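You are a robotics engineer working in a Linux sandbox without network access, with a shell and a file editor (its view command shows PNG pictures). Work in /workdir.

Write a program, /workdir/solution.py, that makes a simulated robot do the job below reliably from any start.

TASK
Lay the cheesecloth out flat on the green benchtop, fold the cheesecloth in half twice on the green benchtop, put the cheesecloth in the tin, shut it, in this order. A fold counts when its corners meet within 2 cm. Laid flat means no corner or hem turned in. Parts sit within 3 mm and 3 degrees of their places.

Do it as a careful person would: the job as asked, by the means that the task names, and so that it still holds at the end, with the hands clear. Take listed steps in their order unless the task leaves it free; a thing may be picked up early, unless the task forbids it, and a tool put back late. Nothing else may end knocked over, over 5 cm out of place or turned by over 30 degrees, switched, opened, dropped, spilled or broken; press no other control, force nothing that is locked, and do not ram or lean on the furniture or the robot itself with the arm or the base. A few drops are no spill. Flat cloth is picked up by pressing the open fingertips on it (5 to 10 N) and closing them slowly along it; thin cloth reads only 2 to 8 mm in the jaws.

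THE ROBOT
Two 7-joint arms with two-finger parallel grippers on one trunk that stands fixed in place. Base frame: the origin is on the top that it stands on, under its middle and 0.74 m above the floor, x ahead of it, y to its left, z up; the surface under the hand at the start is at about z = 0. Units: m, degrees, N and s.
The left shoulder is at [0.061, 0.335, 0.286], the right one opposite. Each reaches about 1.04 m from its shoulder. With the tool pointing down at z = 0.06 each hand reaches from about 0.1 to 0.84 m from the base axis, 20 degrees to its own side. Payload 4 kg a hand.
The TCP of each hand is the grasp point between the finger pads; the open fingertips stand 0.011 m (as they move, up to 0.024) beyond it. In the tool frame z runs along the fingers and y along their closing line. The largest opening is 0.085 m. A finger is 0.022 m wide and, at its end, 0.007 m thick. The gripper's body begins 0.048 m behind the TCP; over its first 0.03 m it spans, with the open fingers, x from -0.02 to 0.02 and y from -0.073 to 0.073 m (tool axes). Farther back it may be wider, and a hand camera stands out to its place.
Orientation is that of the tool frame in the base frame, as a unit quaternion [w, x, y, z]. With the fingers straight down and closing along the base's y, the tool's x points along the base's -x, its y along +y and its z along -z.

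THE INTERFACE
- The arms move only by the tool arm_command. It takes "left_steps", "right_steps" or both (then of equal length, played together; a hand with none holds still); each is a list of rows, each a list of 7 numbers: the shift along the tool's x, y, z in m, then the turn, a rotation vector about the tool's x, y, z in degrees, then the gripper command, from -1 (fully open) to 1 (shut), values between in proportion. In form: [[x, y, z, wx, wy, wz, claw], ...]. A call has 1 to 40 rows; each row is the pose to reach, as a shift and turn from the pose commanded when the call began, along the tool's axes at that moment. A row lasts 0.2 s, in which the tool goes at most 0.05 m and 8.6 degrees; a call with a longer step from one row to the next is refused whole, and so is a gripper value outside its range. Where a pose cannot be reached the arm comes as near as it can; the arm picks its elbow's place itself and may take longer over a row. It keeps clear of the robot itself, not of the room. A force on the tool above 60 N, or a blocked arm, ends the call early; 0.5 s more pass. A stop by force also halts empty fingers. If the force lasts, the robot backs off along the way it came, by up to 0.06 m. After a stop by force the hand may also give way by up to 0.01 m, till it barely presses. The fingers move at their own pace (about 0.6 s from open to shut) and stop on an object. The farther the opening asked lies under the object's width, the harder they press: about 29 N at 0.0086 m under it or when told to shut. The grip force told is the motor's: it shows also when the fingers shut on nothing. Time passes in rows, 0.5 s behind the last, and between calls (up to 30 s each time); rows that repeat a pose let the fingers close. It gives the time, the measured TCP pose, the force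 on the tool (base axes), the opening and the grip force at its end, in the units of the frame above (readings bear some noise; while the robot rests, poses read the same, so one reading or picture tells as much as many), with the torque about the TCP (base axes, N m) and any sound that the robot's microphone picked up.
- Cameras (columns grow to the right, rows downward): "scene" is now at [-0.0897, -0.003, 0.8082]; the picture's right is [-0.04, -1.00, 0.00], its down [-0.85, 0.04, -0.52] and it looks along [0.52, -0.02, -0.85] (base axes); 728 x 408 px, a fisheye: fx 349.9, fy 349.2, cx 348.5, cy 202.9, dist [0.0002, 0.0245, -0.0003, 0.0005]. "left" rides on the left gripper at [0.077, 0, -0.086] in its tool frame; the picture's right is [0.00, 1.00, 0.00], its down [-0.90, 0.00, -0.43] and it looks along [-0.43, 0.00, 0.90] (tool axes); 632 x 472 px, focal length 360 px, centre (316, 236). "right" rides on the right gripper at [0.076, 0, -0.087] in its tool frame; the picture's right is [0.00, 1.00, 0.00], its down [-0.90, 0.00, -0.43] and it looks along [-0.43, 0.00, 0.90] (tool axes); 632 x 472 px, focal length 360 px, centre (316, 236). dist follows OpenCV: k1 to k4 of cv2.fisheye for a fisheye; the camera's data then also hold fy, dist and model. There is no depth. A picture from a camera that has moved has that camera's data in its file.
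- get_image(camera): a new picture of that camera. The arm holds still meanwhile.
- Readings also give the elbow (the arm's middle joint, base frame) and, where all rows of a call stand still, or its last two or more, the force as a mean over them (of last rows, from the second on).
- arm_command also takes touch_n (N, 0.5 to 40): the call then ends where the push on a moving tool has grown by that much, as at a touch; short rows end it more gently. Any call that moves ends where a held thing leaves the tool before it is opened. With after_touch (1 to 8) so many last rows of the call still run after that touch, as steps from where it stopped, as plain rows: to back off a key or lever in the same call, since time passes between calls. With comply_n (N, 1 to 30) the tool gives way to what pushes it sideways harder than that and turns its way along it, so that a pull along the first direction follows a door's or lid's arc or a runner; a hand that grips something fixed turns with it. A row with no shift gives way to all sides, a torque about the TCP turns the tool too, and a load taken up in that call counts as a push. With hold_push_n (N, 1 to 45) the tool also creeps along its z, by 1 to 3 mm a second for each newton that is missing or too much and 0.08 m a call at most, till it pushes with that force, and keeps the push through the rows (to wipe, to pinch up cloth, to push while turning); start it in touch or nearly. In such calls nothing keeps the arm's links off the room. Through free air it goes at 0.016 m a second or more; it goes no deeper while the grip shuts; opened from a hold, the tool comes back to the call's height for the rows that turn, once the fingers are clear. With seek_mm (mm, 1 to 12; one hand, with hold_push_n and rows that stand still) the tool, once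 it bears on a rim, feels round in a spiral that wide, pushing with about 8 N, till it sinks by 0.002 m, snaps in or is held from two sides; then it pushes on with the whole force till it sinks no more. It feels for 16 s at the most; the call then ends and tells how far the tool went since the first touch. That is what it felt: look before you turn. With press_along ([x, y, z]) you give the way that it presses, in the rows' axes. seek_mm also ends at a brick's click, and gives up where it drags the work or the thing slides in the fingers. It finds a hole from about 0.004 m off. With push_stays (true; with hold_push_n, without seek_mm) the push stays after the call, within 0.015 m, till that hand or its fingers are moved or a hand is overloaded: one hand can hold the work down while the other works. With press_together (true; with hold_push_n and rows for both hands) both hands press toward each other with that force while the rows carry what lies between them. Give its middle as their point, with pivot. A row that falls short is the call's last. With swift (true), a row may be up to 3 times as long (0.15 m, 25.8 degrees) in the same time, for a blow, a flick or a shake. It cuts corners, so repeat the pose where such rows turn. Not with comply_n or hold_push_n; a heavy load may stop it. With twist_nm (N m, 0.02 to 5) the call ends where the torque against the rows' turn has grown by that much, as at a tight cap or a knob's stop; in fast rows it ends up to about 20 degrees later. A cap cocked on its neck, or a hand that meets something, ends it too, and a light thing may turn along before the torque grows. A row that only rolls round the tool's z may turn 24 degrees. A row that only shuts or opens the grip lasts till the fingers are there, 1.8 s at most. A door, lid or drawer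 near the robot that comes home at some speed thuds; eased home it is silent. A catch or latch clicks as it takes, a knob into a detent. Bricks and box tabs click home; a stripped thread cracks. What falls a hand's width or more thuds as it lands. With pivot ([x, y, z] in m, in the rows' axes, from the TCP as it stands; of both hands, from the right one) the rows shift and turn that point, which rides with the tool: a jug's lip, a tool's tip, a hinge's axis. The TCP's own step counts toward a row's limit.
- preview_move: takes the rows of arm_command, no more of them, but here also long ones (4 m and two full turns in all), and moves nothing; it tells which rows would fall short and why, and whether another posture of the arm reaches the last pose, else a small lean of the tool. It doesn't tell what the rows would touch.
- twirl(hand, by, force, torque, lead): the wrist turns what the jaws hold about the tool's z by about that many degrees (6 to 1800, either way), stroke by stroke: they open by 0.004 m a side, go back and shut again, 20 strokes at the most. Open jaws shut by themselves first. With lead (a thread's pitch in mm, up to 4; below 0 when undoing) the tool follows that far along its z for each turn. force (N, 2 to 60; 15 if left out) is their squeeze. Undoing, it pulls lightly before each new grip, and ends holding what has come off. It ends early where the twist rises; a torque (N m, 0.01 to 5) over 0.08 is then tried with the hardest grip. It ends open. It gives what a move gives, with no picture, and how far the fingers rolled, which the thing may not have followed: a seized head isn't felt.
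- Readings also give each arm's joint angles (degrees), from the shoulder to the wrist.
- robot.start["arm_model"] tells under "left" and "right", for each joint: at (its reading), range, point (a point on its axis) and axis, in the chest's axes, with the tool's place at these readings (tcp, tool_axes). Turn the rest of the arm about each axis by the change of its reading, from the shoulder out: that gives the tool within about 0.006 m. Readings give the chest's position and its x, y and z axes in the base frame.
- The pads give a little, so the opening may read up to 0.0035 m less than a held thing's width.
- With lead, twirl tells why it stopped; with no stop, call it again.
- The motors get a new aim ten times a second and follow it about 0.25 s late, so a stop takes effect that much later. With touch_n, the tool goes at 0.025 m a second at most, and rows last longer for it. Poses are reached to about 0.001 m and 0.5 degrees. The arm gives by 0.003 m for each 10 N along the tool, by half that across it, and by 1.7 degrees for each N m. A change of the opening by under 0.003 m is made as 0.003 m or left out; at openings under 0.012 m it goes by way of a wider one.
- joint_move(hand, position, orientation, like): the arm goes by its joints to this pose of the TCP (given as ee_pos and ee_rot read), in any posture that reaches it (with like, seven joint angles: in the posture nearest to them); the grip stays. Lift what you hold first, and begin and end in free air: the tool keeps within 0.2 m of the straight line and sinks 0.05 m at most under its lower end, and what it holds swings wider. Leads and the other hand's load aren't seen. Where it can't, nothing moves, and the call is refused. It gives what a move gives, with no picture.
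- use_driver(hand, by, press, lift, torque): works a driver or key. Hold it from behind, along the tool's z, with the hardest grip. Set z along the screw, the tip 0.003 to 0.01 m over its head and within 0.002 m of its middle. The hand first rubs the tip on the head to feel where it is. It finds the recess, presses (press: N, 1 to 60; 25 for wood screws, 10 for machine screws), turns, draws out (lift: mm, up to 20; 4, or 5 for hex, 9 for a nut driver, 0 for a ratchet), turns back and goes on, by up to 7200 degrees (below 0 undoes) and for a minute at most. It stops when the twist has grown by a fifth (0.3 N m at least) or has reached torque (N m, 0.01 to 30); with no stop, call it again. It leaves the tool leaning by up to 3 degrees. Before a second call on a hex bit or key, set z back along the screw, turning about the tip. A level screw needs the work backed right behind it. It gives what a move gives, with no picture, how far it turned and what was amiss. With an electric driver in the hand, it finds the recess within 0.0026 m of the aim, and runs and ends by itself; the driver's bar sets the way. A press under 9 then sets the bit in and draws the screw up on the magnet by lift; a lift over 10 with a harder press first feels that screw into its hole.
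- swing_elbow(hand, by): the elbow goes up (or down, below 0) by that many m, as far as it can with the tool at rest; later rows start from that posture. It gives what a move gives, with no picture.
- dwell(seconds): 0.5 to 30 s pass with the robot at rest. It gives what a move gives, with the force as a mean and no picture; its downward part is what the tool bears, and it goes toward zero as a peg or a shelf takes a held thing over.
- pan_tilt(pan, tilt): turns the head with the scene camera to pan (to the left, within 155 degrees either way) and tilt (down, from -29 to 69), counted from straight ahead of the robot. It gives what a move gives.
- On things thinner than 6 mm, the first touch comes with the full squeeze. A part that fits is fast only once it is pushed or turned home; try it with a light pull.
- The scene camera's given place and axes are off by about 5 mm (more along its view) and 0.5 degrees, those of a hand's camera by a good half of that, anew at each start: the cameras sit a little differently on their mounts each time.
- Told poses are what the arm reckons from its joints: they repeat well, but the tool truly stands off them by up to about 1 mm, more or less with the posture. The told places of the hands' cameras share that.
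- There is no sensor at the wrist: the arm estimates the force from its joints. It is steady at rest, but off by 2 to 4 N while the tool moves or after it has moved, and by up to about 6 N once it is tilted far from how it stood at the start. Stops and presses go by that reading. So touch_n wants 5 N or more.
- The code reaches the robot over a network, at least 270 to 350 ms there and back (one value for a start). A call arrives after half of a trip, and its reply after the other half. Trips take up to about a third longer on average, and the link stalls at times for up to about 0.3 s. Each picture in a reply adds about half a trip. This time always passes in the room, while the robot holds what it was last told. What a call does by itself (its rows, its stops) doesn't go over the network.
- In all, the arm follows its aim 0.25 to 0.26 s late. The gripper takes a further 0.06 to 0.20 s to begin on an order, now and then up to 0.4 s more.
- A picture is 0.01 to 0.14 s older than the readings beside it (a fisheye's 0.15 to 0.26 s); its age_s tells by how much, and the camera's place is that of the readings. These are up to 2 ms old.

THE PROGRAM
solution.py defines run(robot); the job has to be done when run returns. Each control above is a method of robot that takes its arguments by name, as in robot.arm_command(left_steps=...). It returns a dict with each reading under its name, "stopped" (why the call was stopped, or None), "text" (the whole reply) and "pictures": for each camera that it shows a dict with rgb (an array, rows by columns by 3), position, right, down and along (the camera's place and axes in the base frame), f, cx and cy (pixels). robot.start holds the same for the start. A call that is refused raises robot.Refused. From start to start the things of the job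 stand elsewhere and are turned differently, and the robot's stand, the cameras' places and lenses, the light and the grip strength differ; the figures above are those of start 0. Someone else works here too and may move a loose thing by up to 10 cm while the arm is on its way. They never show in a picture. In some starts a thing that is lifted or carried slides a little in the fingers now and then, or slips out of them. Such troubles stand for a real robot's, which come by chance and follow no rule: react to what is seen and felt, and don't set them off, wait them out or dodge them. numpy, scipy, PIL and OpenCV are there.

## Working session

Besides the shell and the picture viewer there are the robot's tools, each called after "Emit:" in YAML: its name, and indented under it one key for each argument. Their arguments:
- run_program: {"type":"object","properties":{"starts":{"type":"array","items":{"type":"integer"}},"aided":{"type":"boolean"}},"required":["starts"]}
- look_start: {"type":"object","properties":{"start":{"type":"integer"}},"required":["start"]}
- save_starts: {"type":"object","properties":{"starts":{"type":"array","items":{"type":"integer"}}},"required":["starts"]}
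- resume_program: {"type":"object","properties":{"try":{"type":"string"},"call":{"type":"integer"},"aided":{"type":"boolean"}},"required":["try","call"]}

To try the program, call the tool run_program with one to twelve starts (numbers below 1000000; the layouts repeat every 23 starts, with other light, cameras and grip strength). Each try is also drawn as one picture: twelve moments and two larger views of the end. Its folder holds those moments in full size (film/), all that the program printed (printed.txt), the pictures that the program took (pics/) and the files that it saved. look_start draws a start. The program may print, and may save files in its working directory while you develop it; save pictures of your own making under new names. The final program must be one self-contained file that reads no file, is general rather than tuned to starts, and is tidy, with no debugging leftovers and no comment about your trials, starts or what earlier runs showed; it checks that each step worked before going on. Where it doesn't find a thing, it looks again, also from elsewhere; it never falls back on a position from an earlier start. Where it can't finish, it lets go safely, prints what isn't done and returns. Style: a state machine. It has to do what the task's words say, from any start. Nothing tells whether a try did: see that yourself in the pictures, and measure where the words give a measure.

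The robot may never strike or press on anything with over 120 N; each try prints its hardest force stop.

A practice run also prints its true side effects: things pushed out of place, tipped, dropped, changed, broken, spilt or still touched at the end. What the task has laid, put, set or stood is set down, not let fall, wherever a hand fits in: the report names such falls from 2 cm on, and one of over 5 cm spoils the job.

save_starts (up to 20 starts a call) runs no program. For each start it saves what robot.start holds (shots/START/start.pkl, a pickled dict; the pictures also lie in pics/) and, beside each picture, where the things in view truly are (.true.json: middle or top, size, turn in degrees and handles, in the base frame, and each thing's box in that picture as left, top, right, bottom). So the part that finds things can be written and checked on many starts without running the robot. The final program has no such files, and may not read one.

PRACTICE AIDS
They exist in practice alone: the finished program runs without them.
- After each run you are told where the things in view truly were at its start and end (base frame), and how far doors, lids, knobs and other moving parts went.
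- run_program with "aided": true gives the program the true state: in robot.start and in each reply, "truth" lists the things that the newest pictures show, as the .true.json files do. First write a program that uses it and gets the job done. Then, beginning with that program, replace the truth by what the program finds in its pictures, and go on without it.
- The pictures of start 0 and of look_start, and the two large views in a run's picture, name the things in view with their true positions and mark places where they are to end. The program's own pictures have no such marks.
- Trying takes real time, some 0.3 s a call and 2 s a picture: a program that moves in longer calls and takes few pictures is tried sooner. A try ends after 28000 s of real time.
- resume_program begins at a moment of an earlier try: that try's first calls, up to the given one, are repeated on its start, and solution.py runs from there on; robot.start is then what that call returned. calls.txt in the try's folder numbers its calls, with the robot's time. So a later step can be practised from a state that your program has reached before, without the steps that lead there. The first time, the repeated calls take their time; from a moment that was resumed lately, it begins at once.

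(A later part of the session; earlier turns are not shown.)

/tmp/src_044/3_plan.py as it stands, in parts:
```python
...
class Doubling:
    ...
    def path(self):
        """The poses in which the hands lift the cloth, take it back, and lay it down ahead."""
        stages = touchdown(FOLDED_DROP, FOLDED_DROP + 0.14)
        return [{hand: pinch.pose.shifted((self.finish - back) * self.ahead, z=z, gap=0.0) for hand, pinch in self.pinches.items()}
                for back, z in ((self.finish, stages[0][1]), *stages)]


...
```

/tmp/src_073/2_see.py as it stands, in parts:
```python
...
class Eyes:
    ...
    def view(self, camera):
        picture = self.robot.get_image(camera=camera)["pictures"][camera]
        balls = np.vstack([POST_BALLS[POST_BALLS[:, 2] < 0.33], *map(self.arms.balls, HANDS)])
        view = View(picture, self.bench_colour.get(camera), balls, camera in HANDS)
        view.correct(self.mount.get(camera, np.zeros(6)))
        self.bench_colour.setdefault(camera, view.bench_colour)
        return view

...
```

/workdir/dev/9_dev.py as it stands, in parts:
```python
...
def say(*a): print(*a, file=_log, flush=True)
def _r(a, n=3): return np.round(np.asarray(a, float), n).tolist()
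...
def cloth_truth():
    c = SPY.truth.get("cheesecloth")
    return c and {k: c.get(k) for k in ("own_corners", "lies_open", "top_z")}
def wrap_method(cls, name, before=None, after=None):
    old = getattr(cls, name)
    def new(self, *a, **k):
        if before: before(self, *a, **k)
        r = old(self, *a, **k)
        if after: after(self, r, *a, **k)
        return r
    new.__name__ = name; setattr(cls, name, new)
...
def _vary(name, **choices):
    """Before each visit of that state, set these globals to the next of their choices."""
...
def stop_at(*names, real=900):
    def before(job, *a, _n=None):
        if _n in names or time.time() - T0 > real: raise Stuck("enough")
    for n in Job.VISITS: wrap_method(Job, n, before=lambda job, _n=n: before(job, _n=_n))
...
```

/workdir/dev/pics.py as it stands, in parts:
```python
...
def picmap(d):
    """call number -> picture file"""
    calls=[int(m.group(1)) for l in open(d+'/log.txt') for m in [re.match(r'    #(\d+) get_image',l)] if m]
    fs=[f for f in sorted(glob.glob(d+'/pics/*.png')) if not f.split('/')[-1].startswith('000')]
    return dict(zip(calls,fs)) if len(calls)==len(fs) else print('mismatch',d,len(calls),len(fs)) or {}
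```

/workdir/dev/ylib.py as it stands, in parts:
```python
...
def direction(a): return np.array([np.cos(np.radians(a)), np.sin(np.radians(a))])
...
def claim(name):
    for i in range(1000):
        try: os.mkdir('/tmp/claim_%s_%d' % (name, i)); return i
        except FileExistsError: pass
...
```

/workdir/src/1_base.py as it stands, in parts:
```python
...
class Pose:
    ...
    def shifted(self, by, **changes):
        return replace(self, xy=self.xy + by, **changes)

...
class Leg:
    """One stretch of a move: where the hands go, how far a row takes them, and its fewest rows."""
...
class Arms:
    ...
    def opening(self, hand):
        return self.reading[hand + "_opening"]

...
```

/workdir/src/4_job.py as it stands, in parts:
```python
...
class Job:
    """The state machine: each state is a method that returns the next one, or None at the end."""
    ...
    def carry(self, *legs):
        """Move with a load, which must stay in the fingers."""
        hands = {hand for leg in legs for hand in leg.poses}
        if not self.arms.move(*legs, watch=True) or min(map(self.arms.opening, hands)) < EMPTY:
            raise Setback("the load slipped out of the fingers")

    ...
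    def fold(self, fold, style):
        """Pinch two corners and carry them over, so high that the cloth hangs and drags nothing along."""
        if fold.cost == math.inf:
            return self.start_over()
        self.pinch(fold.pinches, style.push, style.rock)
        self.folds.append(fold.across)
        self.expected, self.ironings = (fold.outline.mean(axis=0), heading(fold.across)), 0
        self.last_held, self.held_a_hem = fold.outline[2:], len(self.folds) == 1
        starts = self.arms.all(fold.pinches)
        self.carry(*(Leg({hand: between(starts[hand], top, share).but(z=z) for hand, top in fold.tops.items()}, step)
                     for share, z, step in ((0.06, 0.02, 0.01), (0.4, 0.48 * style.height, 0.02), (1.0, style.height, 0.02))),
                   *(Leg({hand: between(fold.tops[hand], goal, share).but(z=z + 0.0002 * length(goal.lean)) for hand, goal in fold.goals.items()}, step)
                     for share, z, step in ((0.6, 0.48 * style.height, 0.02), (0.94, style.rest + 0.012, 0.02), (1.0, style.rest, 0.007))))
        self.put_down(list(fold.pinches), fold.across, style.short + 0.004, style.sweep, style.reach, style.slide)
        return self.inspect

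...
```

```bash
cd /workdir; cat dev/9_dev.py; echo ------; cat dev/variant.py; echo -----; cat dev/fd.py; echo ----; cat dev/pick.py; cat dev/pics.py
```

```text
# ================================================================ development only
import os, time, traceback, json, pickle
_log = open("log.txt", "w")
def say(*a): print(*a, file=_log, flush=True)
def _r(a, n=3): return np.round(np.asarray(a, float), n).tolist()
def claim(name):
    for i in range(1000):
        try: os.mkdir('/tmp/claim_%s_%d' % (name, i)); return i
        except FileExistsError: pass
class Spy:
    def __init__(s, robot): s.r = robot; s.start = robot.start; s.Refused = robot.Refused; s.truth = {}; s.t = 0; s.n = 0; s.keep(robot.start)
    def keep(s, r):
        s.t = r.get("t", s.t)
        for a in r.get("truth", []) or []: s.truth[a["name"]] = a
    def __getattr__(s, name):
        def call(**k):
            try: r = getattr(s.r, name)(**k)
            except s.Refused as e: say("    REFUSED", name, k.get("hand"), e); raise
            s.keep(r); s.n += 1
            if name == "arm_command":
                hs = [h for h in HANDS if h + "_steps" in k]
                say("    #%d t=%.1f rows=%d" % (s.n, r["t"], len(k[hs[0] + "_steps"])), {a: b for a, b in k.items() if "steps" not in a} or "", (r["stopped"] or "")[:70],
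                    *[(h[0], _r(r[h + "_ee_pos"]), _r(r[h + "_force"], 0), r[h + "_opening"], [round(r[h + "_joint angles"][q]) for q in (0, 1, 2)]) for h in hs], *[l[:200] for l in r["text"].split("\n") if "out of reach" in l or "short" in l])
            else: say("    #%d" % s.n, name, {a: _r(b) if isinstance(b, list) else b for a, b in k.items()})
            return r
        return call
def cloth_truth():
    c = SPY.truth.get("cheesecloth")
    return c and {k: c.get(k) for k in ("own_corners", "lies_open", "top_z")}
def wrap_method(cls, name, before=None, after=None):
    old = getattr(cls, name)
    def new(self, *a, **k):
        if before: before(self, *a, **k)
        r = old(self, *a, **k)
        if after: after(self, r, *a, **k)
        return r
    new.__name__ = name; setattr(cls, name, new)
_shots = [0]
def draw_cloth(cloth, tag, marks=()):
    im = np.exp(np.dstack([cloth.seen.light + cloth.seen.not_red - cloth.seen.not_blue, cloth.seen.light + cloth.seen.not_red + 0.27, cloth.seen.light])) * 90
    im = np.ascontiguousarray(np.uint8(np.clip(im * cloth.seen.valid[..., None], 0, 255))); g = cloth.grid
    pt = lambda p: tuple(map(int, g.cells(p)))
    for t in cloth.tips()[:8]: cv2.circle(im, pt(t.xy), int(4 + 8 * max(0, t.merit)), (0, 255, 255), 1)
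    c = cloth_truth()
    for p in (c["own_corners"] if c else []): cv2.drawMarker(im, pt(p[:2]), (0, 0, 255), cv2.MARKER_CROSS, 9, 1)
    for h, p in marks:
        d = direction(p.inward) * p.pose.gap / 2; cv2.line(im, pt(p.pose.xy - d), pt(p.pose.xy + d), (255, 0, 0) if h == "left" else (255, 255, 0), 3)
    im = np.ascontiguousarray(im[::-1, ::-1].transpose(1, 0, 2)); k = (len(im) - 560) // 2
    cv2.imwrite("v%02d_%s.png" % (_shots[0], tag), im[k:-k, k:-k] if k > 0 else im)
def describe(cloth):
    try:
        q = cloth.corners()
        say("  SHAPE area %.4f whole %s sides %s blunt %s wavy %.4f creases %d corners %s" % (cloth.area, cloth.whole, _r([length(b - a) for a, b in sides(q)], 4), _r(cloth.blunting(q)), cloth.waviness(q), len(cloth.creases(0.006)), _r(q)))
    except Exception as e: say("  SHAPE area %.4f" % cloth.area, e)
    say("  TRUE", json.dumps(cloth_truth()))
def after_look(job, cloth):
    _shots[0] += 1
    if cloth:
        describe(cloth); draw_cloth(cloth, "cloth")
        pickle.dump(dict(outline=cloth.outline, truth=cloth_truth(), bench=job.eyes.bench, tin=vars(job.eyes.tin), lid=vars(job.eyes.lid), place=vars(job.place), folds=job.folds,
                         origin=cloth.grid.origin, step=cloth.grid.step, values=np.float16(cloth.seen.values), valid=cloth.seen.valid), open("c%02d.pkl" % _shots[0], "wb"))
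def after_measure(eyes, r, box, is_lid, hand):
    b = r[0]; t = SPY.truth.get("blue tin lid" if is_lid else "tin")
    say("  BOX", "lid" if is_lid else "tin", hand, _r(b.centre, 4), "z %.4f tilt %.2f" % (b.z, b.tilt()), t and ("err", _r((b.centre - t["centre"][:2]) * 1000, 1), round(wrap(b.yaw - t["yaw"], 90), 2), "true", t["centre"], t.get("tilt")))
def after_tin(job, r):
    _shots[0] += 1
    if job.cloth: describe(job.cloth); draw_cloth(job.cloth, "tin")
for _n in Job.VISITS: wrap_method(Job, _n, before=lambda job, _n=_n: say("STATE", _n, "t=%.1f" % SPY.t, "real=%.0f" % (time.time() - T0)))
wrap_method(Job, "look_at_cloth", after=after_look)
wrap_method(Job, "check_tin", after=after_tin)
wrap_method(Job, "pinch", before=lambda job, p, *a: (draw_cloth(job.cloth, "cloth", p.items()), say("  PINCH", [(h, _r(x.anchor), round(x.inward), round(x.pose.yaw), _r(x.pose.lean, 0), round(x.cost, 2), x.top_only) for h, x in p.items()])))
wrap_method(Job, "release", before=lambda job, *a: say("  HELD", json.dumps(cloth_truth())))
wrap_method(Job, "make_room", after=lambda job, r: say("  PLACE", job.place, "bench", _r(job.eyes.bench), "mount", {h: _r(m, 4) for h, m in job.eyes.mount.items()}, "lid", job.eyes.lid, SPY.truth.get("green benchtop")))
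wrap_method(Eyes, "measure", after=after_measure)
_print = print
def print(*a, **k):
    if "file" not in k: say("PRINT", *a)
    else: _print(*a, **k)
def run(robot):
    global SPY, T0
    SPY, T0 = Spy(robot), time.time()
    exec(open("/workdir/dev/variant.py").read(), globals())
    try: globals().get("experiment", lambda r: Job(r).run())(SPY)
    except Exception: say("CRASH", traceback.format_exc())
    say("END t=%.1f real=%.0f" % (SPY.t, time.time() - T0), json.dumps(cloth_truth()), SPY.truth.get("blue tin lid"), SPY.truth.get("tin"))
def setup(robot, run):
    """A job as it stood in that earlier try, from its log."""
    text = open("/workdir/runs/%s/log.txt" % run).read(); line = [l for l in text.split("\n") if "PLACE" in l][-1]
    job = Job(robot); e = job.eyes; array = np.array
    job.place = eval(re.search(r"Workplace\(.*?run_up=[\d.]+\)", line).group(0)); e.bench = np.array(eval(re.search(r"bench (\[\[.*?\]\])", line).group(1)))
    e.mount = {h: np.array(m) for h, m in eval(re.search(r"mount (\{.*?\})", line).group(1)).items()}; e.hand = list(e.mount)[0]
    e.lid = eval(re.search(r"lid (Box\(.*?slope=.*?\)\))", line).group(1))
    t = [a for a in json.load(open("/workdir/shots/%d/pics/000_scene.true.json" % (int(run.split("start")[1]) % 23)))["things"] if a["name"] == "tin"][0]
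    e.tin = Box(np.array(t["centre"][:2]), t["yaw"], TIN, TIN_RIM); job.expected = job.place.centre, job.place.yaw
    return job
def _vary(name, **choices):
    """Before each visit of that state, set these globals to the next of their choices."""
    count = [0]
    def before(job, *a):
        k = _k + count[0]; count[0] += 1; kw = {}
        for key, values in choices.items():
            kw[key] = values[k % len(values)]; k //= len(values)
        flat = {}
        for key, value in kw.items(): flat.update(value if isinstance(value, dict) else {key: value})
        for key, value in flat.items():
            if key in globals(): globals()[key] = value
            else: setattr({"fold_once": FIRST, "fold_again": SECOND, "stow": STOWING}[name], key, value)
        say("  VARY", name, flat)
    wrap_method(Job, name, before=before)
def stop_at(*names, real=900):
    def before(job, *a, _n=None):
        if _n in names or time.time() - T0 > real: raise Stuck("enough")
    for n in Job.VISITS: wrap_method(Job, n, before=lambda job, _n=n: before(job, _n=_n))
wrap_method(Job, "pat", after=lambda job, *a: say("  PATTED", json.dumps(cloth_truth())))
wrap_method(Job, "release", after=lambda job, *a: say("  RELEASED", json.dumps(cloth_truth())))
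wrap_method(Job, "pinch", after=lambda job, r, p, *a: say("  OPENING", *["%.1f" % (1000 * job.arms.opening(h)) for h in p]))
def extra_view(job):
    """A second picture from over the closed side, for the checks."""
    if job.folds and job.cloth and job.cloth.area < 0.075:
        first = SPY.n
        with suppress(Setback):
            job.eyes.look_down(job.cloth.centre - 0.11 * unit(sum(job.folds)), 0.40, heading(job.folds[-1]) + (0 if len(job.folds) == 1 else 45), 180.0)
            say("  PAIR", first, SPY.n, json.dumps([_r(f) for f in job.folds]), json.dumps(cloth_truth()))
------
_k = claim("b74")
_vary("fold_once", A=[dict(tag="A", push=14, slide=.0175, sweep=0, reach=0, short=.016), dict(tag="B", push=14, slide=0, sweep=.02, reach=.055, short=.018), dict(tag="C", push=7, tilt=2, slide=0, sweep=.02, reach=0, short=.018)])
_vary("fold_again", A=[dict(tag="lo", height=.06, shares=(.45,)), dict(tag="hi", height=.13, shares=(.45,)), dict(tag="lo3", height=.06, shares=(.33,)), dict(tag="hi3", height=.13, shares=(.33,))])
_s = dict(push=7, tilt=1.5, rock=4)
_vary("stow", A=[dict(tag="K", shares=(0,), bite=.05, STOW_FLIP=False, **_s), dict(tag="Cf", shares=(.45,), bite=.04, STOW_SIDE=1, STOW_FLIP=True, **_s), dict(tag="Dn", shares=(.45,), bite=.04, STOW_SIDE=0, STOW_FLIP=False, **_s),
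                 dict(tag="Df", shares=(.45,), bite=.04, STOW_SIDE=0, STOW_FLIP=True, **_s), dict(tag="Cn", shares=(.45,), bite=.04, STOW_SIDE=1, STOW_FLIP=False, **_s)])
wrap_method(Job, "look_at_cloth", after=lambda job, c: (setattr(job, "cloth", c), extra_view(job)))
Job.bring_lid = Job.take_out
stop_at(real=1300)
-----
import sys,glob,re,json,numpy as np
# fd.py RUN...: per fold and hand: error of the carried corners (ahead, outward, z) held / released, and how far the lower corners slid
def C(l): return np.array(json.JSONDecoder().raw_decode(l[l.index('{'):])[0]['own_corners'])*1000
for d in sorted(sum([glob.glob('/workdir/runs/%s_*'%r) for r in sys.argv[1:]],[]), key=lambda s:(s.split('_start')[0],int(s.split('start')[-1]))):
    L=open(d+'/log.txt').read().split('\n')
    for i,l in enumerate(L):
        if l.startswith('STATE fold_'):
            j=next((k for k in range(i+1,len(L)) if L[k].startswith('STATE')),len(L)); blk=L[i:j]
            P=[x for x in blk if 'PINCH' in x]; H=[x for x in blk if x.startswith('  HELD')]; R=[x for x in blk if x.startswith('  RELEASED')]
            if not(P and H and R): continue
            b=C([x for x in L[:i] if x.startswith(('  TRUE','  PATTED'))][-1]); h=C(H[0]); r=C(R[0]); P=eval(P[0][7:]); hp=[k for k,x in enumerate(blk) if 'hold_push_n' in x]
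            op=[float(v)/1000 for v in [x for x in blk if 'OPENING' in x][0].split()[1:]]; out=[]; V=[re.search(r"'tag': '(\w+)'",x).group(1) for x in L[i-1:i+2] if 'VARY' in x]
            T=[x for x in L[j:j+14] if x.startswith('  TRUE')]; r=C(T[0]) if T else r
            u=np.array([np.cos(np.radians(P[0][2])),np.sin(np.radians(P[0][2]))]); mid=np.mean([p[1] for p in P],axis=0)*1000
            for p,o in zip(P,op):
                a=np.array(p[1])*1000; v=np.array([-u[1],u[0]]); v*=np.sign(v@(a-mid)) if len(P)>1 else np.sign(v@(b[:,:2].mean(0)-a)); s='%s l%d o%.1f'%(p[0][0],np.dot(p[4],v),1000*float(o))
                near=[k for k in range(4) if np.linalg.norm(b[k,:2]-a)<130]; tg=[k for k in range(4) if np.linalg.norm(b[k,:2]-a-300*u)<140]
                if near and tg:
                    f=lambda e:'%d,%d'%(e[:2]@u,e[:2]@v)
                    s+=' slid(%s)'%f(r[tg].mean(0)-b[tg].mean(0))
                    for k in sorted(near,key=lambda k:b[k,2]): s+=' [was %s z%d held %s z%d -> %s z%d]'%(f(b[k]-np.append(a,0)),b[k,2],f(h[k]-b[tg].mean(0)),h[k,2],f(r[k]-r[tg].mean(0)),r[k,2])
                out.append(s)
            print(d.split('/')[-1].replace('start',''),l.split()[1][5:],P[0][2],*V,' | '.join(out))
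----
import sys, cv2, numpy as np, glob, re
# pick.py RUN state cell ncols offsets(comma) [crop] : pictures after that state
run, kind, W, N = sys.argv[1], sys.argv[2], int(sys.argv[3]), int(sys.argv[4]); offs=[int(x) for x in sys.argv[5].split(',')]; crop=int(sys.argv[6]) if len(sys.argv)>6 else 0
cells=[]
for d in sorted(glob.glob('/workdir/runs/%s_*'%run), key=lambda s:int(s.split('start')[-1])):
    n=0
    for l in open(d+'/log.txt'):
        if l.startswith('  TRUE'): n+=1
        if l.startswith('STATE '+kind):
            fs=sorted(glob.glob(d+'/v*.png'))
            for o in offs:
                im=np.zeros((W,W,3),np.uint8)
                if 0<=n-1+o<len(fs):
                    im=cv2.imread(fs[n-1+o]); k=(len(im)-crop)//2 if crop else 0
                    im=cv2.resize(im[k:len(im)-k,k:len(im)-k] if k>0 else im,(W,W),interpolation=cv2.INTER_AREA)
                    cv2.putText(im,d.split('start')[-1]+':'+fs[n-1+o].split('/')[-1][1:3],(3,14),0,0.45,(0,255,255),1)
                cells.append(im)
cells+=[np.zeros((W,W,3),np.uint8)]*(-len(cells)%N)
cv2.imwrite('/tmp/m.png',np.vstack([np.hstack(cells[k:k+N]) for k in range(0,len(cells),N)]))
import glob,re
def picmap(d):
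    """call number -> picture file"""
    calls=[int(m.group(1)) for l in open(d+'/log.txt') for m in [re.match(r'    #(\d+) get_image',l)] if m]
    fs=[f for f in sorted(glob.glob(d+'/pics/*.png')) if not f.split('/')[-1].startswith('000')]
    return dict(zip(calls,fs)) if len(calls)==len(fs) else print('mismatch',d,len(calls),len(fs)) or {}
```

```bash
cd /workdir; cat > dev/variant.py <<'EOF'
_k = claim("b75")
def _f2(tag, bite, tilt, push): return dict(tag=tag, bite=bite, tilt=tilt, push=push, short=bite - .003, sweep=bite, height=.08, rock=0)
_vary("fold_again", A=[_f2("b44", .044, 2, 10), _f2("b58", .058, 2, 10)])
_vary("stow", A=[dict(tag="K50", shares=(0,), bite=.05, tilt=3, push=14, sweep=.02), dict(tag="K64", shares=(0,), bite=.064, tilt=3, push=12, sweep=.035), dict(tag="K78", shares=(0,), bite=.078, tilt=2.5, push=12, sweep=.045)])
def peek(job, r, pinches, *a):
    if len(pinches) == 1 and job.folds:
        (hand, p), = pinches.items()
        job.carry(Leg({hand: job.arms.pose[hand].shifted(0.02 * direction(p.inward), z=0.045)}, 0.012))
        job.eyes.view(hand)
        say("  PEEK", SPY.n, hand, json.dumps(dict(anchor=_r(p.anchor, 4), inward=p.inward, gap=p.pose.gap, opening=job.arms.opening(hand), folds=len(job.folds))), json.dumps(cloth_truth()))
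wrap_method(Job, "pinch", after=peek)
Job.bring_lid = Job.take_out
stop_at(real=1300)
EOF
python - <<'EOF'
import re
p='/workdir/src/4_job.py'; s=open(p).read()
s=s.replace("""                     for share, z, step in ((0.06, 0.02, 0.01), (0.4, 0.48 * style.height, 0.02), (1.0, style.height, 0.02))),""",
"""                     for share, z, step in ((0.06, 0.02, 0.01), (0.4, 0.48 * style.height, 0.02), (1.0, style.height, 0.02))
                     if z > min(pose.z for pose in starts.values()) - 0.003),""")
open(p,'w').write(s)
EOF
dev/build.sh; cat dev/build.sh
```

```text
1894 solution.py
#!/bin/bash
cd /workdir; if [ "$1" = final ]; then cat src/[1-4]_*.py > solution.py; else cat src/[1-4]_*.py dev/9_dev.py > solution.py; fi; python3 -m py_compile solution.py && wc -l solution.py
```

Emit:
run_program:
  starts: [0,1,2,4,5,6,8,9,10,13,14,15]
  aided: true

```text
start 0: the program ran to its end; ended at 427 s after 161 calls; force stops 0; side effects: none; picture: runs/075_start0/film.png
truly, at the start (base frame, m): cheesecloth middle [0.363, -0.005, 0.021], its own corners [[0.33, -0.099, 0.001], [0.294, 0.02, 0.001], [0.263, 0.051, 0.03], [0.48, -0.039, 0.001]], 25% lying open; green benchtop top [0.28, -0.05, 0.0], turned -90.0 degrees; cloth tin top [0.351, 0.32, 0.004], turned 64.0 degrees; tin middle [0.351, 0.32, 0.023], turned 64.0 degrees; blue tin lid middle [0.354, -0.369, 0.022], turned -25.0 degrees
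truly, at the end (base frame, m): cheesecloth middle [0.315, -0.039, 0.004], its own corners [[0.254, 0.145, 0.001], [0.249, 0.14, 0.014], [0.211, -0.201, 0.018], [0.222, -0.205, 0.006]], 50% lying open; green benchtop top [0.28, -0.05, 0.0], turned -90.0 degrees; cloth tin top [0.351, 0.32, 0.004], turned 64.0 degrees; tin middle [0.351, 0.32, 0.023], turned 64.0 degrees; blue tin lid middle [0.362, -0.471, 0.022], turned 0.0 degrees

start 1: the program ran to its end; ended at 394 s after 147 calls; force stops 0; side effects: none; picture: runs/075_start1/film.png
truly, at the start (base frame, m): cheesecloth middle [0.416, -0.023, 0.02], its own corners [[0.339, -0.086, 0.001], [0.355, 0.043, 0.001], [0.379, 0.076, 0.038], [0.511, -0.107, 0.001]], 27% lying open; green benchtop top [0.28, -0.05, 0.0], turned -90.0 degrees; cloth tin top [0.3, 0.342, 0.004], turned -75.0 degrees; tin middle [0.3, 0.342, 0.023], turned -75.0 degrees; blue tin lid middle [0.43, -0.336, 0.022], turned 11.0 degrees
truly, at the end (base frame, m): cheesecloth middle [0.447, -0.235, 0.013], its own corners [[0.274, -0.244, 0.001], [0.456, -0.233, 0.017], [0.486, -0.372, 0.012], [0.448, -0.252, 0.019]], 35% lying open; green benchtop top [0.28, -0.05, 0.0], turned -90.0 degrees; cloth tin top [0.3, 0.342, 0.004], turned -75.0 degrees; tin middle [0.3, 0.342, 0.023], turned -75.0 degrees; blue tin lid middle [0.434, -0.441, 0.022], turned 0.0 degrees

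start 2: the program ran to its end; ended at 503 s after 178 calls; force stops 0; side effects: none; picture: runs/075_start2/film.png
truly, at the start (base frame, m): cheesecloth middle [0.336, 0.224, 0.02], its own corners [[0.254, 0.161, 0.001], [0.264, 0.288, 0.001], [0.283, 0.318, 0.037], [0.417, 0.129, 0.001]], 28% lying open; green benchtop top [0.18, 0.25, 0.0], turned -90.0 degrees; cloth tin top [0.262, 0.541, 0.004], turned -98.0 degrees; tin middle [0.262, 0.541, 0.023], turned -98.0 degrees; blue tin lid middle [0.224, -0.03, 0.022], turned 95.0 degrees
truly, at the end (base frame, m): cheesecloth middle [0.237, 0.528, 0.01], its own corners [[0.167, 0.465, 0.005], [0.171, 0.463, 0.005], [0.155, 0.454, 0.006], [0.153, 0.461, 0.01]], 25% lying open; green benchtop top [0.18, 0.25, 0.0], turned -90.0 degrees; cloth tin top [0.262, 0.541, 0.004], turned -98.0 degrees; tin middle [0.262, 0.541, 0.023], turned -98.0 degrees; blue tin lid middle [-0.037, 0.627, 0.022], turned 90.0 degrees

start 4: the program ran to its end; ended at 509 s after 190 calls; force stops 0; side effects: none; picture: runs/075_start4/film.png
truly, at the start (base frame, m): cheesecloth middle [0.474, -0.049, 0.021], its own corners [[0.415, -0.137, 0.001], [0.412, -0.01, 0.001], [0.412, 0.079, 0.007], [0.553, -0.136, 0.002]], 29% lying open; green benchtop top [0.28, -0.05, 0.0], turned -90.0 degrees; cloth tin top [0.433, 0.358, 0.004], turned 179.0 degrees; tin middle [0.433, 0.358, 0.023], turned 179.0 degrees; blue tin lid middle [0.324, -0.34, 0.022], turned 112.0 degrees
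truly, at the end (base frame, m): cheesecloth middle [0.427, 0.369, 0.014], its own corners [[0.345, 0.311, 0.005], [0.348, 0.281, 0.031], [0.364, 0.279, 0.005], [0.353, 0.3, 0.011]], 26% lying open; green benchtop top [0.28, -0.05, 0.0], turned -90.0 degrees; cloth tin top [0.433, 0.358, 0.004], turned 179.0 degrees; tin middle [0.433, 0.358, 0.023], turned 179.0 degrees; blue tin lid middle [0.325, -0.414, 0.022], turned 90.0 degrees

start 5: the program ran to its end; ended at 434 s after 173 calls; force stops 0; side effects: none; picture: runs/075_start5/film.png
truly, at the start (base frame, m): cheesecloth middle [0.413, 0.042, 0.019], its own corners [[0.349, -0.036, 0.001], [0.357, 0.082, 0.001], [0.363, 0.103, 0.026], [0.517, -0.047, 0.001]], 27% lying open; green benchtop top [0.23, 0.0, 0.0], turned -90.0 degrees; cloth tin top [0.345, 0.309, 0.004], turned 10.0 degrees; tin middle [0.345, 0.309, 0.023], turned 10.0 degrees; blue tin lid middle [0.323, -0.327, 0.022], turned 78.0 degrees
truly, at the end (base frame, m): cheesecloth middle [0.44, -0.118, 0.005], its own corners [[0.536, 0.099, 0.011], [0.219, -0.045, 0.002], [0.357, -0.155, 0.001], [0.555, -0.215, 0.007]], 67% lying open; green benchtop top [0.23, 0.0, 0.0], turned -90.0 degrees; cloth tin top [0.345, 0.309, 0.004], turned 10.0 degrees; tin middle [0.345, 0.309, 0.023], turned 10.0 degrees; blue tin lid middle [0.32, -0.449, 0.022], turned 90.0 degrees

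start 6: the program ran to its end; ended at 422 s after 158 calls; force stops 0; side effects: none; picture: runs/075_start6/film.png
truly, at the start (base frame, m): cheesecloth middle [0.412, -0.067, 0.022], its own corners [[0.345, -0.144, 0.001], [0.352, -0.025, 0.001], [0.364, 0.033, 0.038], [0.54, -0.143, 0.002]], 29% lying open; green benchtop top [0.28, -0.05, 0.0], turned -90.0 degrees; cloth tin top [0.417, 0.288, 0.004], turned 81.0 degrees; tin middle [0.417, 0.288, 0.023], turned 81.0 degrees; blue tin lid middle [0.353, -0.403, 0.022], turned -30.0 degrees
truly, at the end (base frame, m): cheesecloth middle [0.468, -0.084, 0.002], its own corners [[0.636, -0.261, 0.015], [0.318, -0.238, 0.001], [0.294, 0.099, 0.004], [0.64, 0.071, 0.004]], 94% lying open; green benchtop top [0.28, -0.05, 0.0], turned -90.0 degrees; cloth tin top [0.417, 0.288, 0.004], turned 81.0 degrees; tin middle [0.417, 0.288, 0.023], turned 81.0 degrees; blue tin lid middle [0.339, -0.488, 0.022], turned 0.0 degrees

start 8: the program ran to its end; ended at 493 s after 182 calls; force stops 0; side effects: none; picture: runs/075_start8/film.png
truly, at the start (base frame, m): cheesecloth middle [0.412, 0.101, 0.019], its own corners [[0.308, 0.094, 0.001], [0.407, 0.176, 0.001], [0.436, 0.22, 0.019], [0.42, -0.017, 0.001]], 28% lying open; green benchtop top [0.304, 0.191, 0.0], turned -135.0 degrees; cloth tin top [0.646, 0.325, 0.004], turned 158.0 degrees; tin middle [0.646, 0.325, 0.023], turned 158.0 degrees; blue tin lid middle [0.222, -0.107, 0.022], turned 41.0 degrees
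truly, at the end (base frame, m): cheesecloth middle [0.35, 0.049, 0.005], its own corners [[0.531, 0.027, 0.004], [0.4, -0.155, 0.003], [0.236, 0.038, 0.001], [0.326, 0.28, 0.001]], 78% lying open; green benchtop top [0.304, 0.191, 0.0], turned -135.0 degrees; cloth tin top [0.646, 0.325, 0.004], turned 158.0 degrees; tin middle [0.646, 0.325, 0.023], turned 158.0 degrees; blue tin lid middle [0.397, 0.546, 0.022], turned 45.0 degrees

start 9: the program ran to its end; ended at 456 s after 169 calls; force stops 0; side effects: none; picture: runs/075_start9/film.png
truly, at the start (base frame, m): cheesecloth middle [0.466, -0.089, 0.02], its own corners [[0.385, -0.145, 0.001], [0.417, -0.026, 0.001], [0.441, 0.015, 0.042], [0.51, -0.183, 0.001]], 24% lying open; green benchtop top [0.28, -0.05, 0.0], turned -90.0 degrees; cloth tin top [0.42, 0.331, 0.004], turned 64.0 degrees; tin middle [0.42, 0.331, 0.023], turned 64.0 degrees; blue tin lid middle [0.35, -0.44, 0.022], turned -51.0 degrees
truly, at the end (base frame, m): cheesecloth middle [0.393, 0.123, 0.012], its own corners [[0.522, 0.036, 0.015], [0.434, 0.177, 0.013], [0.287, 0.195, 0.024], [0.26, 0.182, 0.028]], 29% lying open; green benchtop top [0.28, -0.05, 0.0], turned -90.0 degrees; cloth tin top [0.42, 0.331, 0.004], turned 64.0 degrees; tin middle [0.42, 0.331, 0.023], turned 64.0 degrees; blue tin lid middle [0.338, -0.476, 0.022], turned -90.0 degrees

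start 10: the program ran to its end; ended at 430 s after 159 calls; force stops 0; side effects: none; picture: runs/075_start10/film.png
truly, at the start (base frame, m): cheesecloth middle [0.435, 0.119, 0.02], its own corners [[0.332, 0.121, 0.001], [0.426, 0.202, 0.001], [0.478, 0.223, 0.049], [0.409, 0.016, 0.015]], 26% lying open; green benchtop top [0.304, 0.191, 0.0], turned -135.0 degrees; cloth tin top [0.648, 0.409, 0.004], turned 9.0 degrees; tin middle [0.648, 0.409, 0.023], turned 9.0 degrees; blue tin lid middle [0.201, -0.156, 0.022], turned -42.0 degrees
truly, at the end (base frame, m): cheesecloth middle [0.361, 0.083, 0.002], its own corners [[0.373, 0.327, 0.014], [0.6, 0.068, 0.01], [0.347, -0.17, 0.001], [0.13, 0.094, 0.01]], 97% lying open; green benchtop top [0.304, 0.191, 0.0], turned -135.0 degrees; cloth tin top [0.648, 0.409, 0.004], turned 9.0 degrees; tin middle [0.648, 0.409, 0.023], turned 9.0 degrees; blue tin lid middle [0.538, 0.729, 0.022], turned -46.0 degrees

start 13: the program ran to its end; ended at 446 s after 156 calls; force stops 0; side effects: none; picture: runs/075_start13/film.png
truly, at the start (base frame, m): cheesecloth middle [0.127, 0.128, 0.019], its own corners [[0.205, 0.163, 0.001], [0.197, 0.058, 0.001], [0.171, 0.055, 0.038], [-0.001, 0.2, 0.001]], 27% lying open; green benchtop top [0.27, 0.1, 0.0], turned 90.0 degrees; cloth tin top [0.346, -0.271, 0.004], turned 81.0 degrees; tin middle [0.346, -0.271, 0.023], turned 81.0 degrees; blue tin lid middle [0.263, 0.35, 0.022], turned -98.0 degrees
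truly, at the end (base frame, m): cheesecloth middle [0.424, 0.141, 0.012], its own corners [[0.406, 0.157, 0.001], [0.461, 0.268, 0.021], [0.364, 0.06, 0.002], [0.28, -0.006, 0.002]], 39% lying open; green benchtop top [0.27, 0.1, 0.0], turned 90.0 degrees; cloth tin top [0.346, -0.271, 0.004], turned 81.0 degrees; tin middle [0.346, -0.271, 0.023], turned 81.0 degrees; blue tin lid middle [0.297, 0.495, 0.022], turned -90.0 degrees

start 14: the program ran to its end; ended at 453 s after 165 calls; force stops 0; side effects: none; picture: runs/075_start14/film.png
truly, at the start (base frame, m): cheesecloth middle [0.439, -0.047, 0.022], its own corners [[0.401, -0.141, 0.001], [0.366, -0.021, 0.001], [0.364, 0.051, 0.039], [0.506, -0.102, 0.002]], 25% lying open; green benchtop top [0.28, -0.05, 0.0], turned -90.0 degrees; cloth tin top [0.33, 0.34, 0.004], turned 163.0 degrees; tin middle [0.33, 0.34, 0.023], turned 163.0 degrees; blue tin lid middle [0.358, -0.46, 0.022], turned -29.0 degrees
truly, at the end (base frame, m): cheesecloth middle [0.42, -0.042, 0.003], its own corners [[0.591, 0.077, 0.012], [0.327, 0.057, 0.001], [0.237, -0.207, 0.005], [0.585, -0.209, 0.011]], 82% lying open; green benchtop top [0.28, -0.05, 0.0], turned -90.0 degrees; cloth tin top [0.33, 0.34, 0.004], turned 163.0 degrees; tin middle [0.33, 0.34, 0.023], turned 163.0 degrees; blue tin lid middle [0.358, -0.46, 0.022], turned -29.0 degrees

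start 15: the program ran to its end; ended at 435 s after 163 calls; force stops 0; side effects: none; picture: runs/075_start15/film.png
truly, at the start (base frame, m): cheesecloth middle [0.369, 0.006, 0.019], its own corners [[0.321, -0.078, 0.001], [0.309, 0.04, 0.001], [0.307, 0.11, 0.041], [0.429, -0.073, 0.001]], 25% lying open; green benchtop top [0.28, -0.05, 0.0], turned -90.0 degrees; cloth tin top [0.387, 0.358, 0.004], turned 64.0 degrees; tin middle [0.387, 0.358, 0.023], turned 64.0 degrees; blue tin lid middle [0.4, -0.353, 0.022], turned -154.0 degrees
truly, at the end (base frame, m): cheesecloth middle [0.382, 0.353, 0.008], its own corners [[0.349, 0.462, 0.005], [0.362, 0.459, 0.017], [0.352, 0.456, 0.027], [0.361, 0.428, 0.005]], 26% lying open; green benchtop top [0.28, -0.05, 0.0], turned -90.0 degrees; cloth tin top [0.387, 0.358, 0.004], turned 64.0 degrees; tin middle [0.387, 0.358, 0.023], turned 64.0 degrees; blue tin lid middle [0.391, -0.45, 0.022], turned 179.0 degrees
```

```bash
cd /workdir; python dev/tr.py 075; python dev/fd.py 075
```

```text
0: [25%] s [98%] s [99%] 
    F1 o1.9,1.7 [p2,3 c0] {b58} F2 o3.1 [K67/67 c679] {K64} stow o3.1 h:K75/69 r:K85/85 tin [K85/85 c465] take_out [37% c2113] s [91%] s [97%] 
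    F1 o2.4,2.4 t=426.8 END p14,16
1: [27%] s [88%] s [99%] 
    F1 o2.1,2.1 [p10,14 c0] {b44} F2 o6.0 [K23/19 c116] {K50} stow o4.4 h:K23/12 r:K24/15 tin [K24/15 c111] take_out [23% c1976] s [28%] s <spread: slip> t=393.9 END 35%
2: [28%] s [42%] s [69%] s [98%] 
    F1 o2.0,2.0 [p4,4 c0] {b58} F2 o9.2 [32% c3755] unfold <unfold: empty> [31%] s [65%] s [96%] 
    F1 o2.0,2.0 [p5,7 c0] {b44} F2 o5.3 [K13/10 c209] {K78} stow o5.9 h:K10/4 r:K18/18 t=502.9 END K18/18
4: [28%] s <spread: slip> [34%] s [96%] s [98%] 
    F1 o1.9,1.5 [p5,5 c0] {b58} F2 o4.3 [K45/45 c1629] brush [K55/53 c963] brush <brush: the right hand fell short of its pose> [K55/53 c959] unfold [43%] s [98%] 
    F1 o1.9,2.5 [p14,24 c0] {b44} F2 o4.7 [K47/26 c54] {K50} stow o3.7 h:K60/42 r:K39/37 t=508.7 END K39/37
5: [27%] s [47%] s [78%] s [79%] s [49%] s <spread: empty> [49%] s <spread: empty> [47%] s [49%] s <spread: slip> [27%] s t=433.4 END 67%
6: [28%] s [83%] s [98%] 
    F1 o2.0,2.4 [p24,16 c65] {b44} F2 o4.4 [K22/20 c1277] brush [K28/28 c0] iron [K28/28 c0] unfold [33%] s [37%] s [80%] s t=422.1 END 94%
8: [28%] s [90%] s [98%] 
    F1 o1.7,2.1 [p8,6 c250] {b44} F2 o2.7 [K31/29 c2140] brush [K29/27 c1748] unfold [p15,35] s <spread: slip> [37%] s [36%] s [61%] s t=492.9 END 78%
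9: [24%] s [82%] s [100%] 
    F1 o2.3,2.0 [p12,5 c0] {b44} F2 o5.3 [K24/15 c135] {K78} stow o5.6 h:K49/9 r:K52/28 tin [K52/28 c302] take_out [p82,96 c530] s <spread: slip> [K108/99] s [K101/99] s <spread: slip> t=455.6 END 28%
10: [26%] s <spread: empty> [25%] s [59%] s [97%] 
    F1 o2.0,2.0 [p12,7 c0] {b44} F2 o3.5 [K44/36 c2064] brush [K27/27 c0] {K64} stow o4.3 h:K46/20 r:K34/19 tin [K34/19 c77] take_out [35% c2831] s [60%] s [97%] t=428.9 END 97%
13: [27%] s [53%] s [98%] 
    F1 o2.0,2.0 [p18,22 c6] {b58} F2 o3.2 [K27/20 c1450] brush [K35/32 c179] iron [K30/28 c96] {K50} stow o3.2 h:K96/89 r:K105/104 tin [K105/104 c314] take_out [p92,72 c3463] s [28%] s t=446.1 END 39%
14: [25%] s [78%] s [97%] 
    F1 o1.6,1.6 [p7,2 c0] {b58} F2 o4.5 [K21/20 c1188] brush [K34/34 c0] unfold [p52,25] s [52%] s [88%] s [83%] s t=452.8 END 82%
15: [25%] s <spread: slip> [18%] s [p53,8] s [37%] s [67%] s [96%] 
    F1 o1.7,2.1 [p19,9 c598] iron [p20,8 c281] iron [p19,8 c383] {b44} F2 o4.0 [K22/18 c1618] brush [K17/14 c667] {K78} stow o5.3 h:K44/11 r:K36/36 t=434.5 END K36/36
075_0 once -179 r l0 o1.9 slid(4,0) [was -22,21 z12 held -15,-12 z37 -> 0,-1 z3] | l l0 o1.7 slid(5,0) [was -19,17 z11 held -9,0 z22 -> 1,2 z3]
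075_0 again 90 b58 l l0 o3.1 slid(14,-4) [was -57,78 z1 held -77,-37 z6 -> -62,-3 z19] [was -55,78 z3 held -74,-21 z18 -> 4,-8 z18]
075_0 once 174 r l0 o2.4 slid(1,0) [was -31,19 z1 held -14,1 z16 -> 11,-2 z18] | l l0 o2.4 slid(-1,2) [was -24,13 z7 held -15,-16 z28 -> 4,-5 z14]
075_1 once -179 r l0 o2.1 slid(1,2) [was -18,17 z13 held -12,3 z34 -> 0,8 z18] | l l0 o2.1 slid(-4,5) [was -22,19 z11 held -10,6 z23 -> 11,0 z9]
075_1 again -89 b44 l l0 o6.0 slid(0,1) [was -39,65 z1 held -53,-20 z8 -> -12,-12 z22] [was -39,77 z9 held -37,-3 z39 -> 3,0 z13]
075_2 once -178 r l0 o2.0 slid(-3,0) [was -13,15 z19 held -17,-9 z34 -> 3,-1 z2] | l l0 o2.0 slid(4,0) [was -20,20 z10 held -12,-1 z25 -> -2,-1 z4]
075_2 again -87 b58 r l0 o9.2 slid(-2,0) [was -57,80 z1 held -266,-14 z14 -> -263,-14 z15] [was -56,77 z4 held -89,-22 z6 -> -3,-11 z8]
075_2 once -177 r l0 o2.0 slid(4,-4) [was -11,12 z20 held -16,-15 z35 -> 1,4 z1] | l l0 o2.0 slid(-6,3) [was -20,18 z12 held -14,-2 z27 -> 5,-4 z2]
075_2 again -88 b44 r l0 o5.3 slid(0,-1) [was -45,74 z1 held -74,-41 z25 -> 0,-5 z11] [was -40,79 z2 held -62,-15 z37 -> 7,0 z10]
075_4 once 173 r l0 o1.9 slid(8,1) [was -20,14 z18 held -11,1 z34 -> -1,4 z18] | l l0 o1.5 slid(3,0) [was -22,23 z8 held -11,0 z30 -> 2,3 z13]
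075_4 again -99 b58 l l0 o4.3 slid(29,1) [was -49,76 z10 held -60,-3 z16 -> -44,0 z20] [was -53,79 z13 held -61,1 z18 -> -41,3 z21]
075_4 once 179 r l0 o1.9 slid(4,1) [was -23,18 z8 held -10,-8 z14 -> -10,-7 z12] | l l0 o2.5 slid(13,0) [was -25,22 z1 held -13,3 z10 -> -13,0 z23]
075_4 again -89 b44 l l0 o4.7 slid(2,1) [was -40,76 z2 held -59,-16 z11 -> -3,-14 z45] [was -39,63 z23 held 5,-28 z16 -> 20,-4 z7]
075_6 once 178 r l0 o2.0 slid(-12,4) [was -19,22 z12 held -12,0 z31 -> 16,-2 z1] | l l0 o2.4 slid(17,-3) [was -25,22 z1 held -15,-2 z10 -> -18,2 z20]
075_6 again 91 b44 l l0 o4.4 slid(17,2) [was -40,82 z1 held -63,-7 z21 -> 1,-1 z22] [was -43,66 z3 held -57,-21 z30 -> 0,-16 z14]
075_8 once 136 r l0 o1.7 slid(4,0) [was -18,19 z13 held -14,-6 z32 -> -5,1 z7] | l l0 o2.1 slid(-4,1) [was -19,21 z12 held -14,1 z24 -> 4,2 z4]
075_8 again 44 b44 l l0 o2.7 slid(7,-1) [was -38,79 z1 held -47,-29 z41 -> -23,-14 z15] [was -40,73 z7 held -34,-17 z35 -> 4,-20 z11]
075_9 once -180 r l0 o2.3 slid(26,1) [was -27,16 z15 held -7,-31 z37 -> 4,-11 z1] | l l0 o2.0 slid(-1,-2) [was -27,20 z11 held -14,3 z22 -> 2,5 z2]
075_9 again 85 b44 l l0 o5.3 slid(-5,0) [was -41,68 z1 held -53,-22 z34 -> -4,-11 z22] [was -30,74 z1 held -53,-14 z40 -> 3,-4 z17]
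075_10 once 137 r l0 o2.0 slid(14,-1) [was -21,22 z12 held -14,3 z28 -> -10,6 z2] | l l0 o2.0 slid(0,0) [was -19,12 z14 held -11,-8 z24 -> 3,-6 z3]
075_10 again 43 b44 l l0 o3.5 slid(26,0) [was -37,80 z1 held -58,-45 z39 -> -26,-17 z31] [was -43,69 z2 held -39,-41 z41 -> 6,-32 z16]
075_13 once -176 r l0 o2.0 slid(4,0) [was -25,15 z1 held -13,-10 z10 -> -4,-17 z14] | l l0 o2.0 slid(5,-3) [was -27,14 z1 held -11,-7 z20 -> 9,-6 z16]
075_13 again 91 b58 r l0 o3.2 slid(4,0) [was -56,71 z1 held -74,-18 z23 -> -17,-8 z21] [was -38,67 z14 held -59,-11 z35 -> -6,-11 z8]
075_14 once 179 r l0 o1.6 slid(8,0) [was -20,19 z12 held -14,-6 z33 -> -7,0 z3] | l l0 o1.6 slid(0,0) [was -24,21 z6 held -13,2 z20 -> 0,0 z5]
075_14 again 86 b58 l l0 o4.5 slid(-6,0) [was -55,77 z1 held -69,-12 z29 -> 14,-12 z7] [was -56,70 z3 held -55,-18 z37 -> 12,-16 z8]
075_15 once 177 r l0 o1.7 slid(-7,0) [was -23,20 z11 held -16,-3 z33 -> 9,-2 z1] | l l0 o2.1 slid(11,0) [was -21,21 z4 held -11,-12 z15 -> -2,-8 z18]
075_15 again 88 b44 l l0 o4.0 slid(6,3) [was -40,80 z1 held -69,-11 z13 -> 0,-1 z15] [was -43,72 z1 held -64,-16 z8 -> -14,-9 z13]
```

```bash
cd /workdir; python dev/pick.py 075 fold_again 250 6 0,1 420; cat > dev/peeks.py <<'EOF'
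import sys,glob,json,cv2,numpy as np
sys.path.insert(0,'/workdir/dev'); from pics import picmap
cells=[]; folds=int(sys.argv[2])
for d in sorted(glob.glob('/workdir/runs/%s_*'%sys.argv[1]), key=lambda s:int(s.split('start')[-1])):
    m=picmap(d)
    for l in open(d+'/log.txt'):
        if l.startswith('  PEEK'):
            n=int(l.split()[1]); info=json.JSONDecoder().raw_decode(l[l.index('{'):])[0]
            if info['folds']==folds and n in m:
                im=cv2.imread(m[n])[130:472,66:566]; im=cv2.resize(im,(380,260),interpolation=cv2.INTER_AREA)
                cv2.putText(im,'%s #%d o%.1f g%.0f'%(d.split('start')[-1],n,info['opening']*1000,info['gap']*1000),(3,14),0,0.5,(0,255,255),1); cells.append(im)
N=4; cells+=[np.zeros_like(cells[0])]*(-len(cells)%N)
cv2.imwrite('/tmp/p.png',np.vstack([np.hstack(cells[k:k+N]) for k in range(0,len(cells),N)]))
EOF
python dev/peeks.py 075 1
```

```text
(no output)
```

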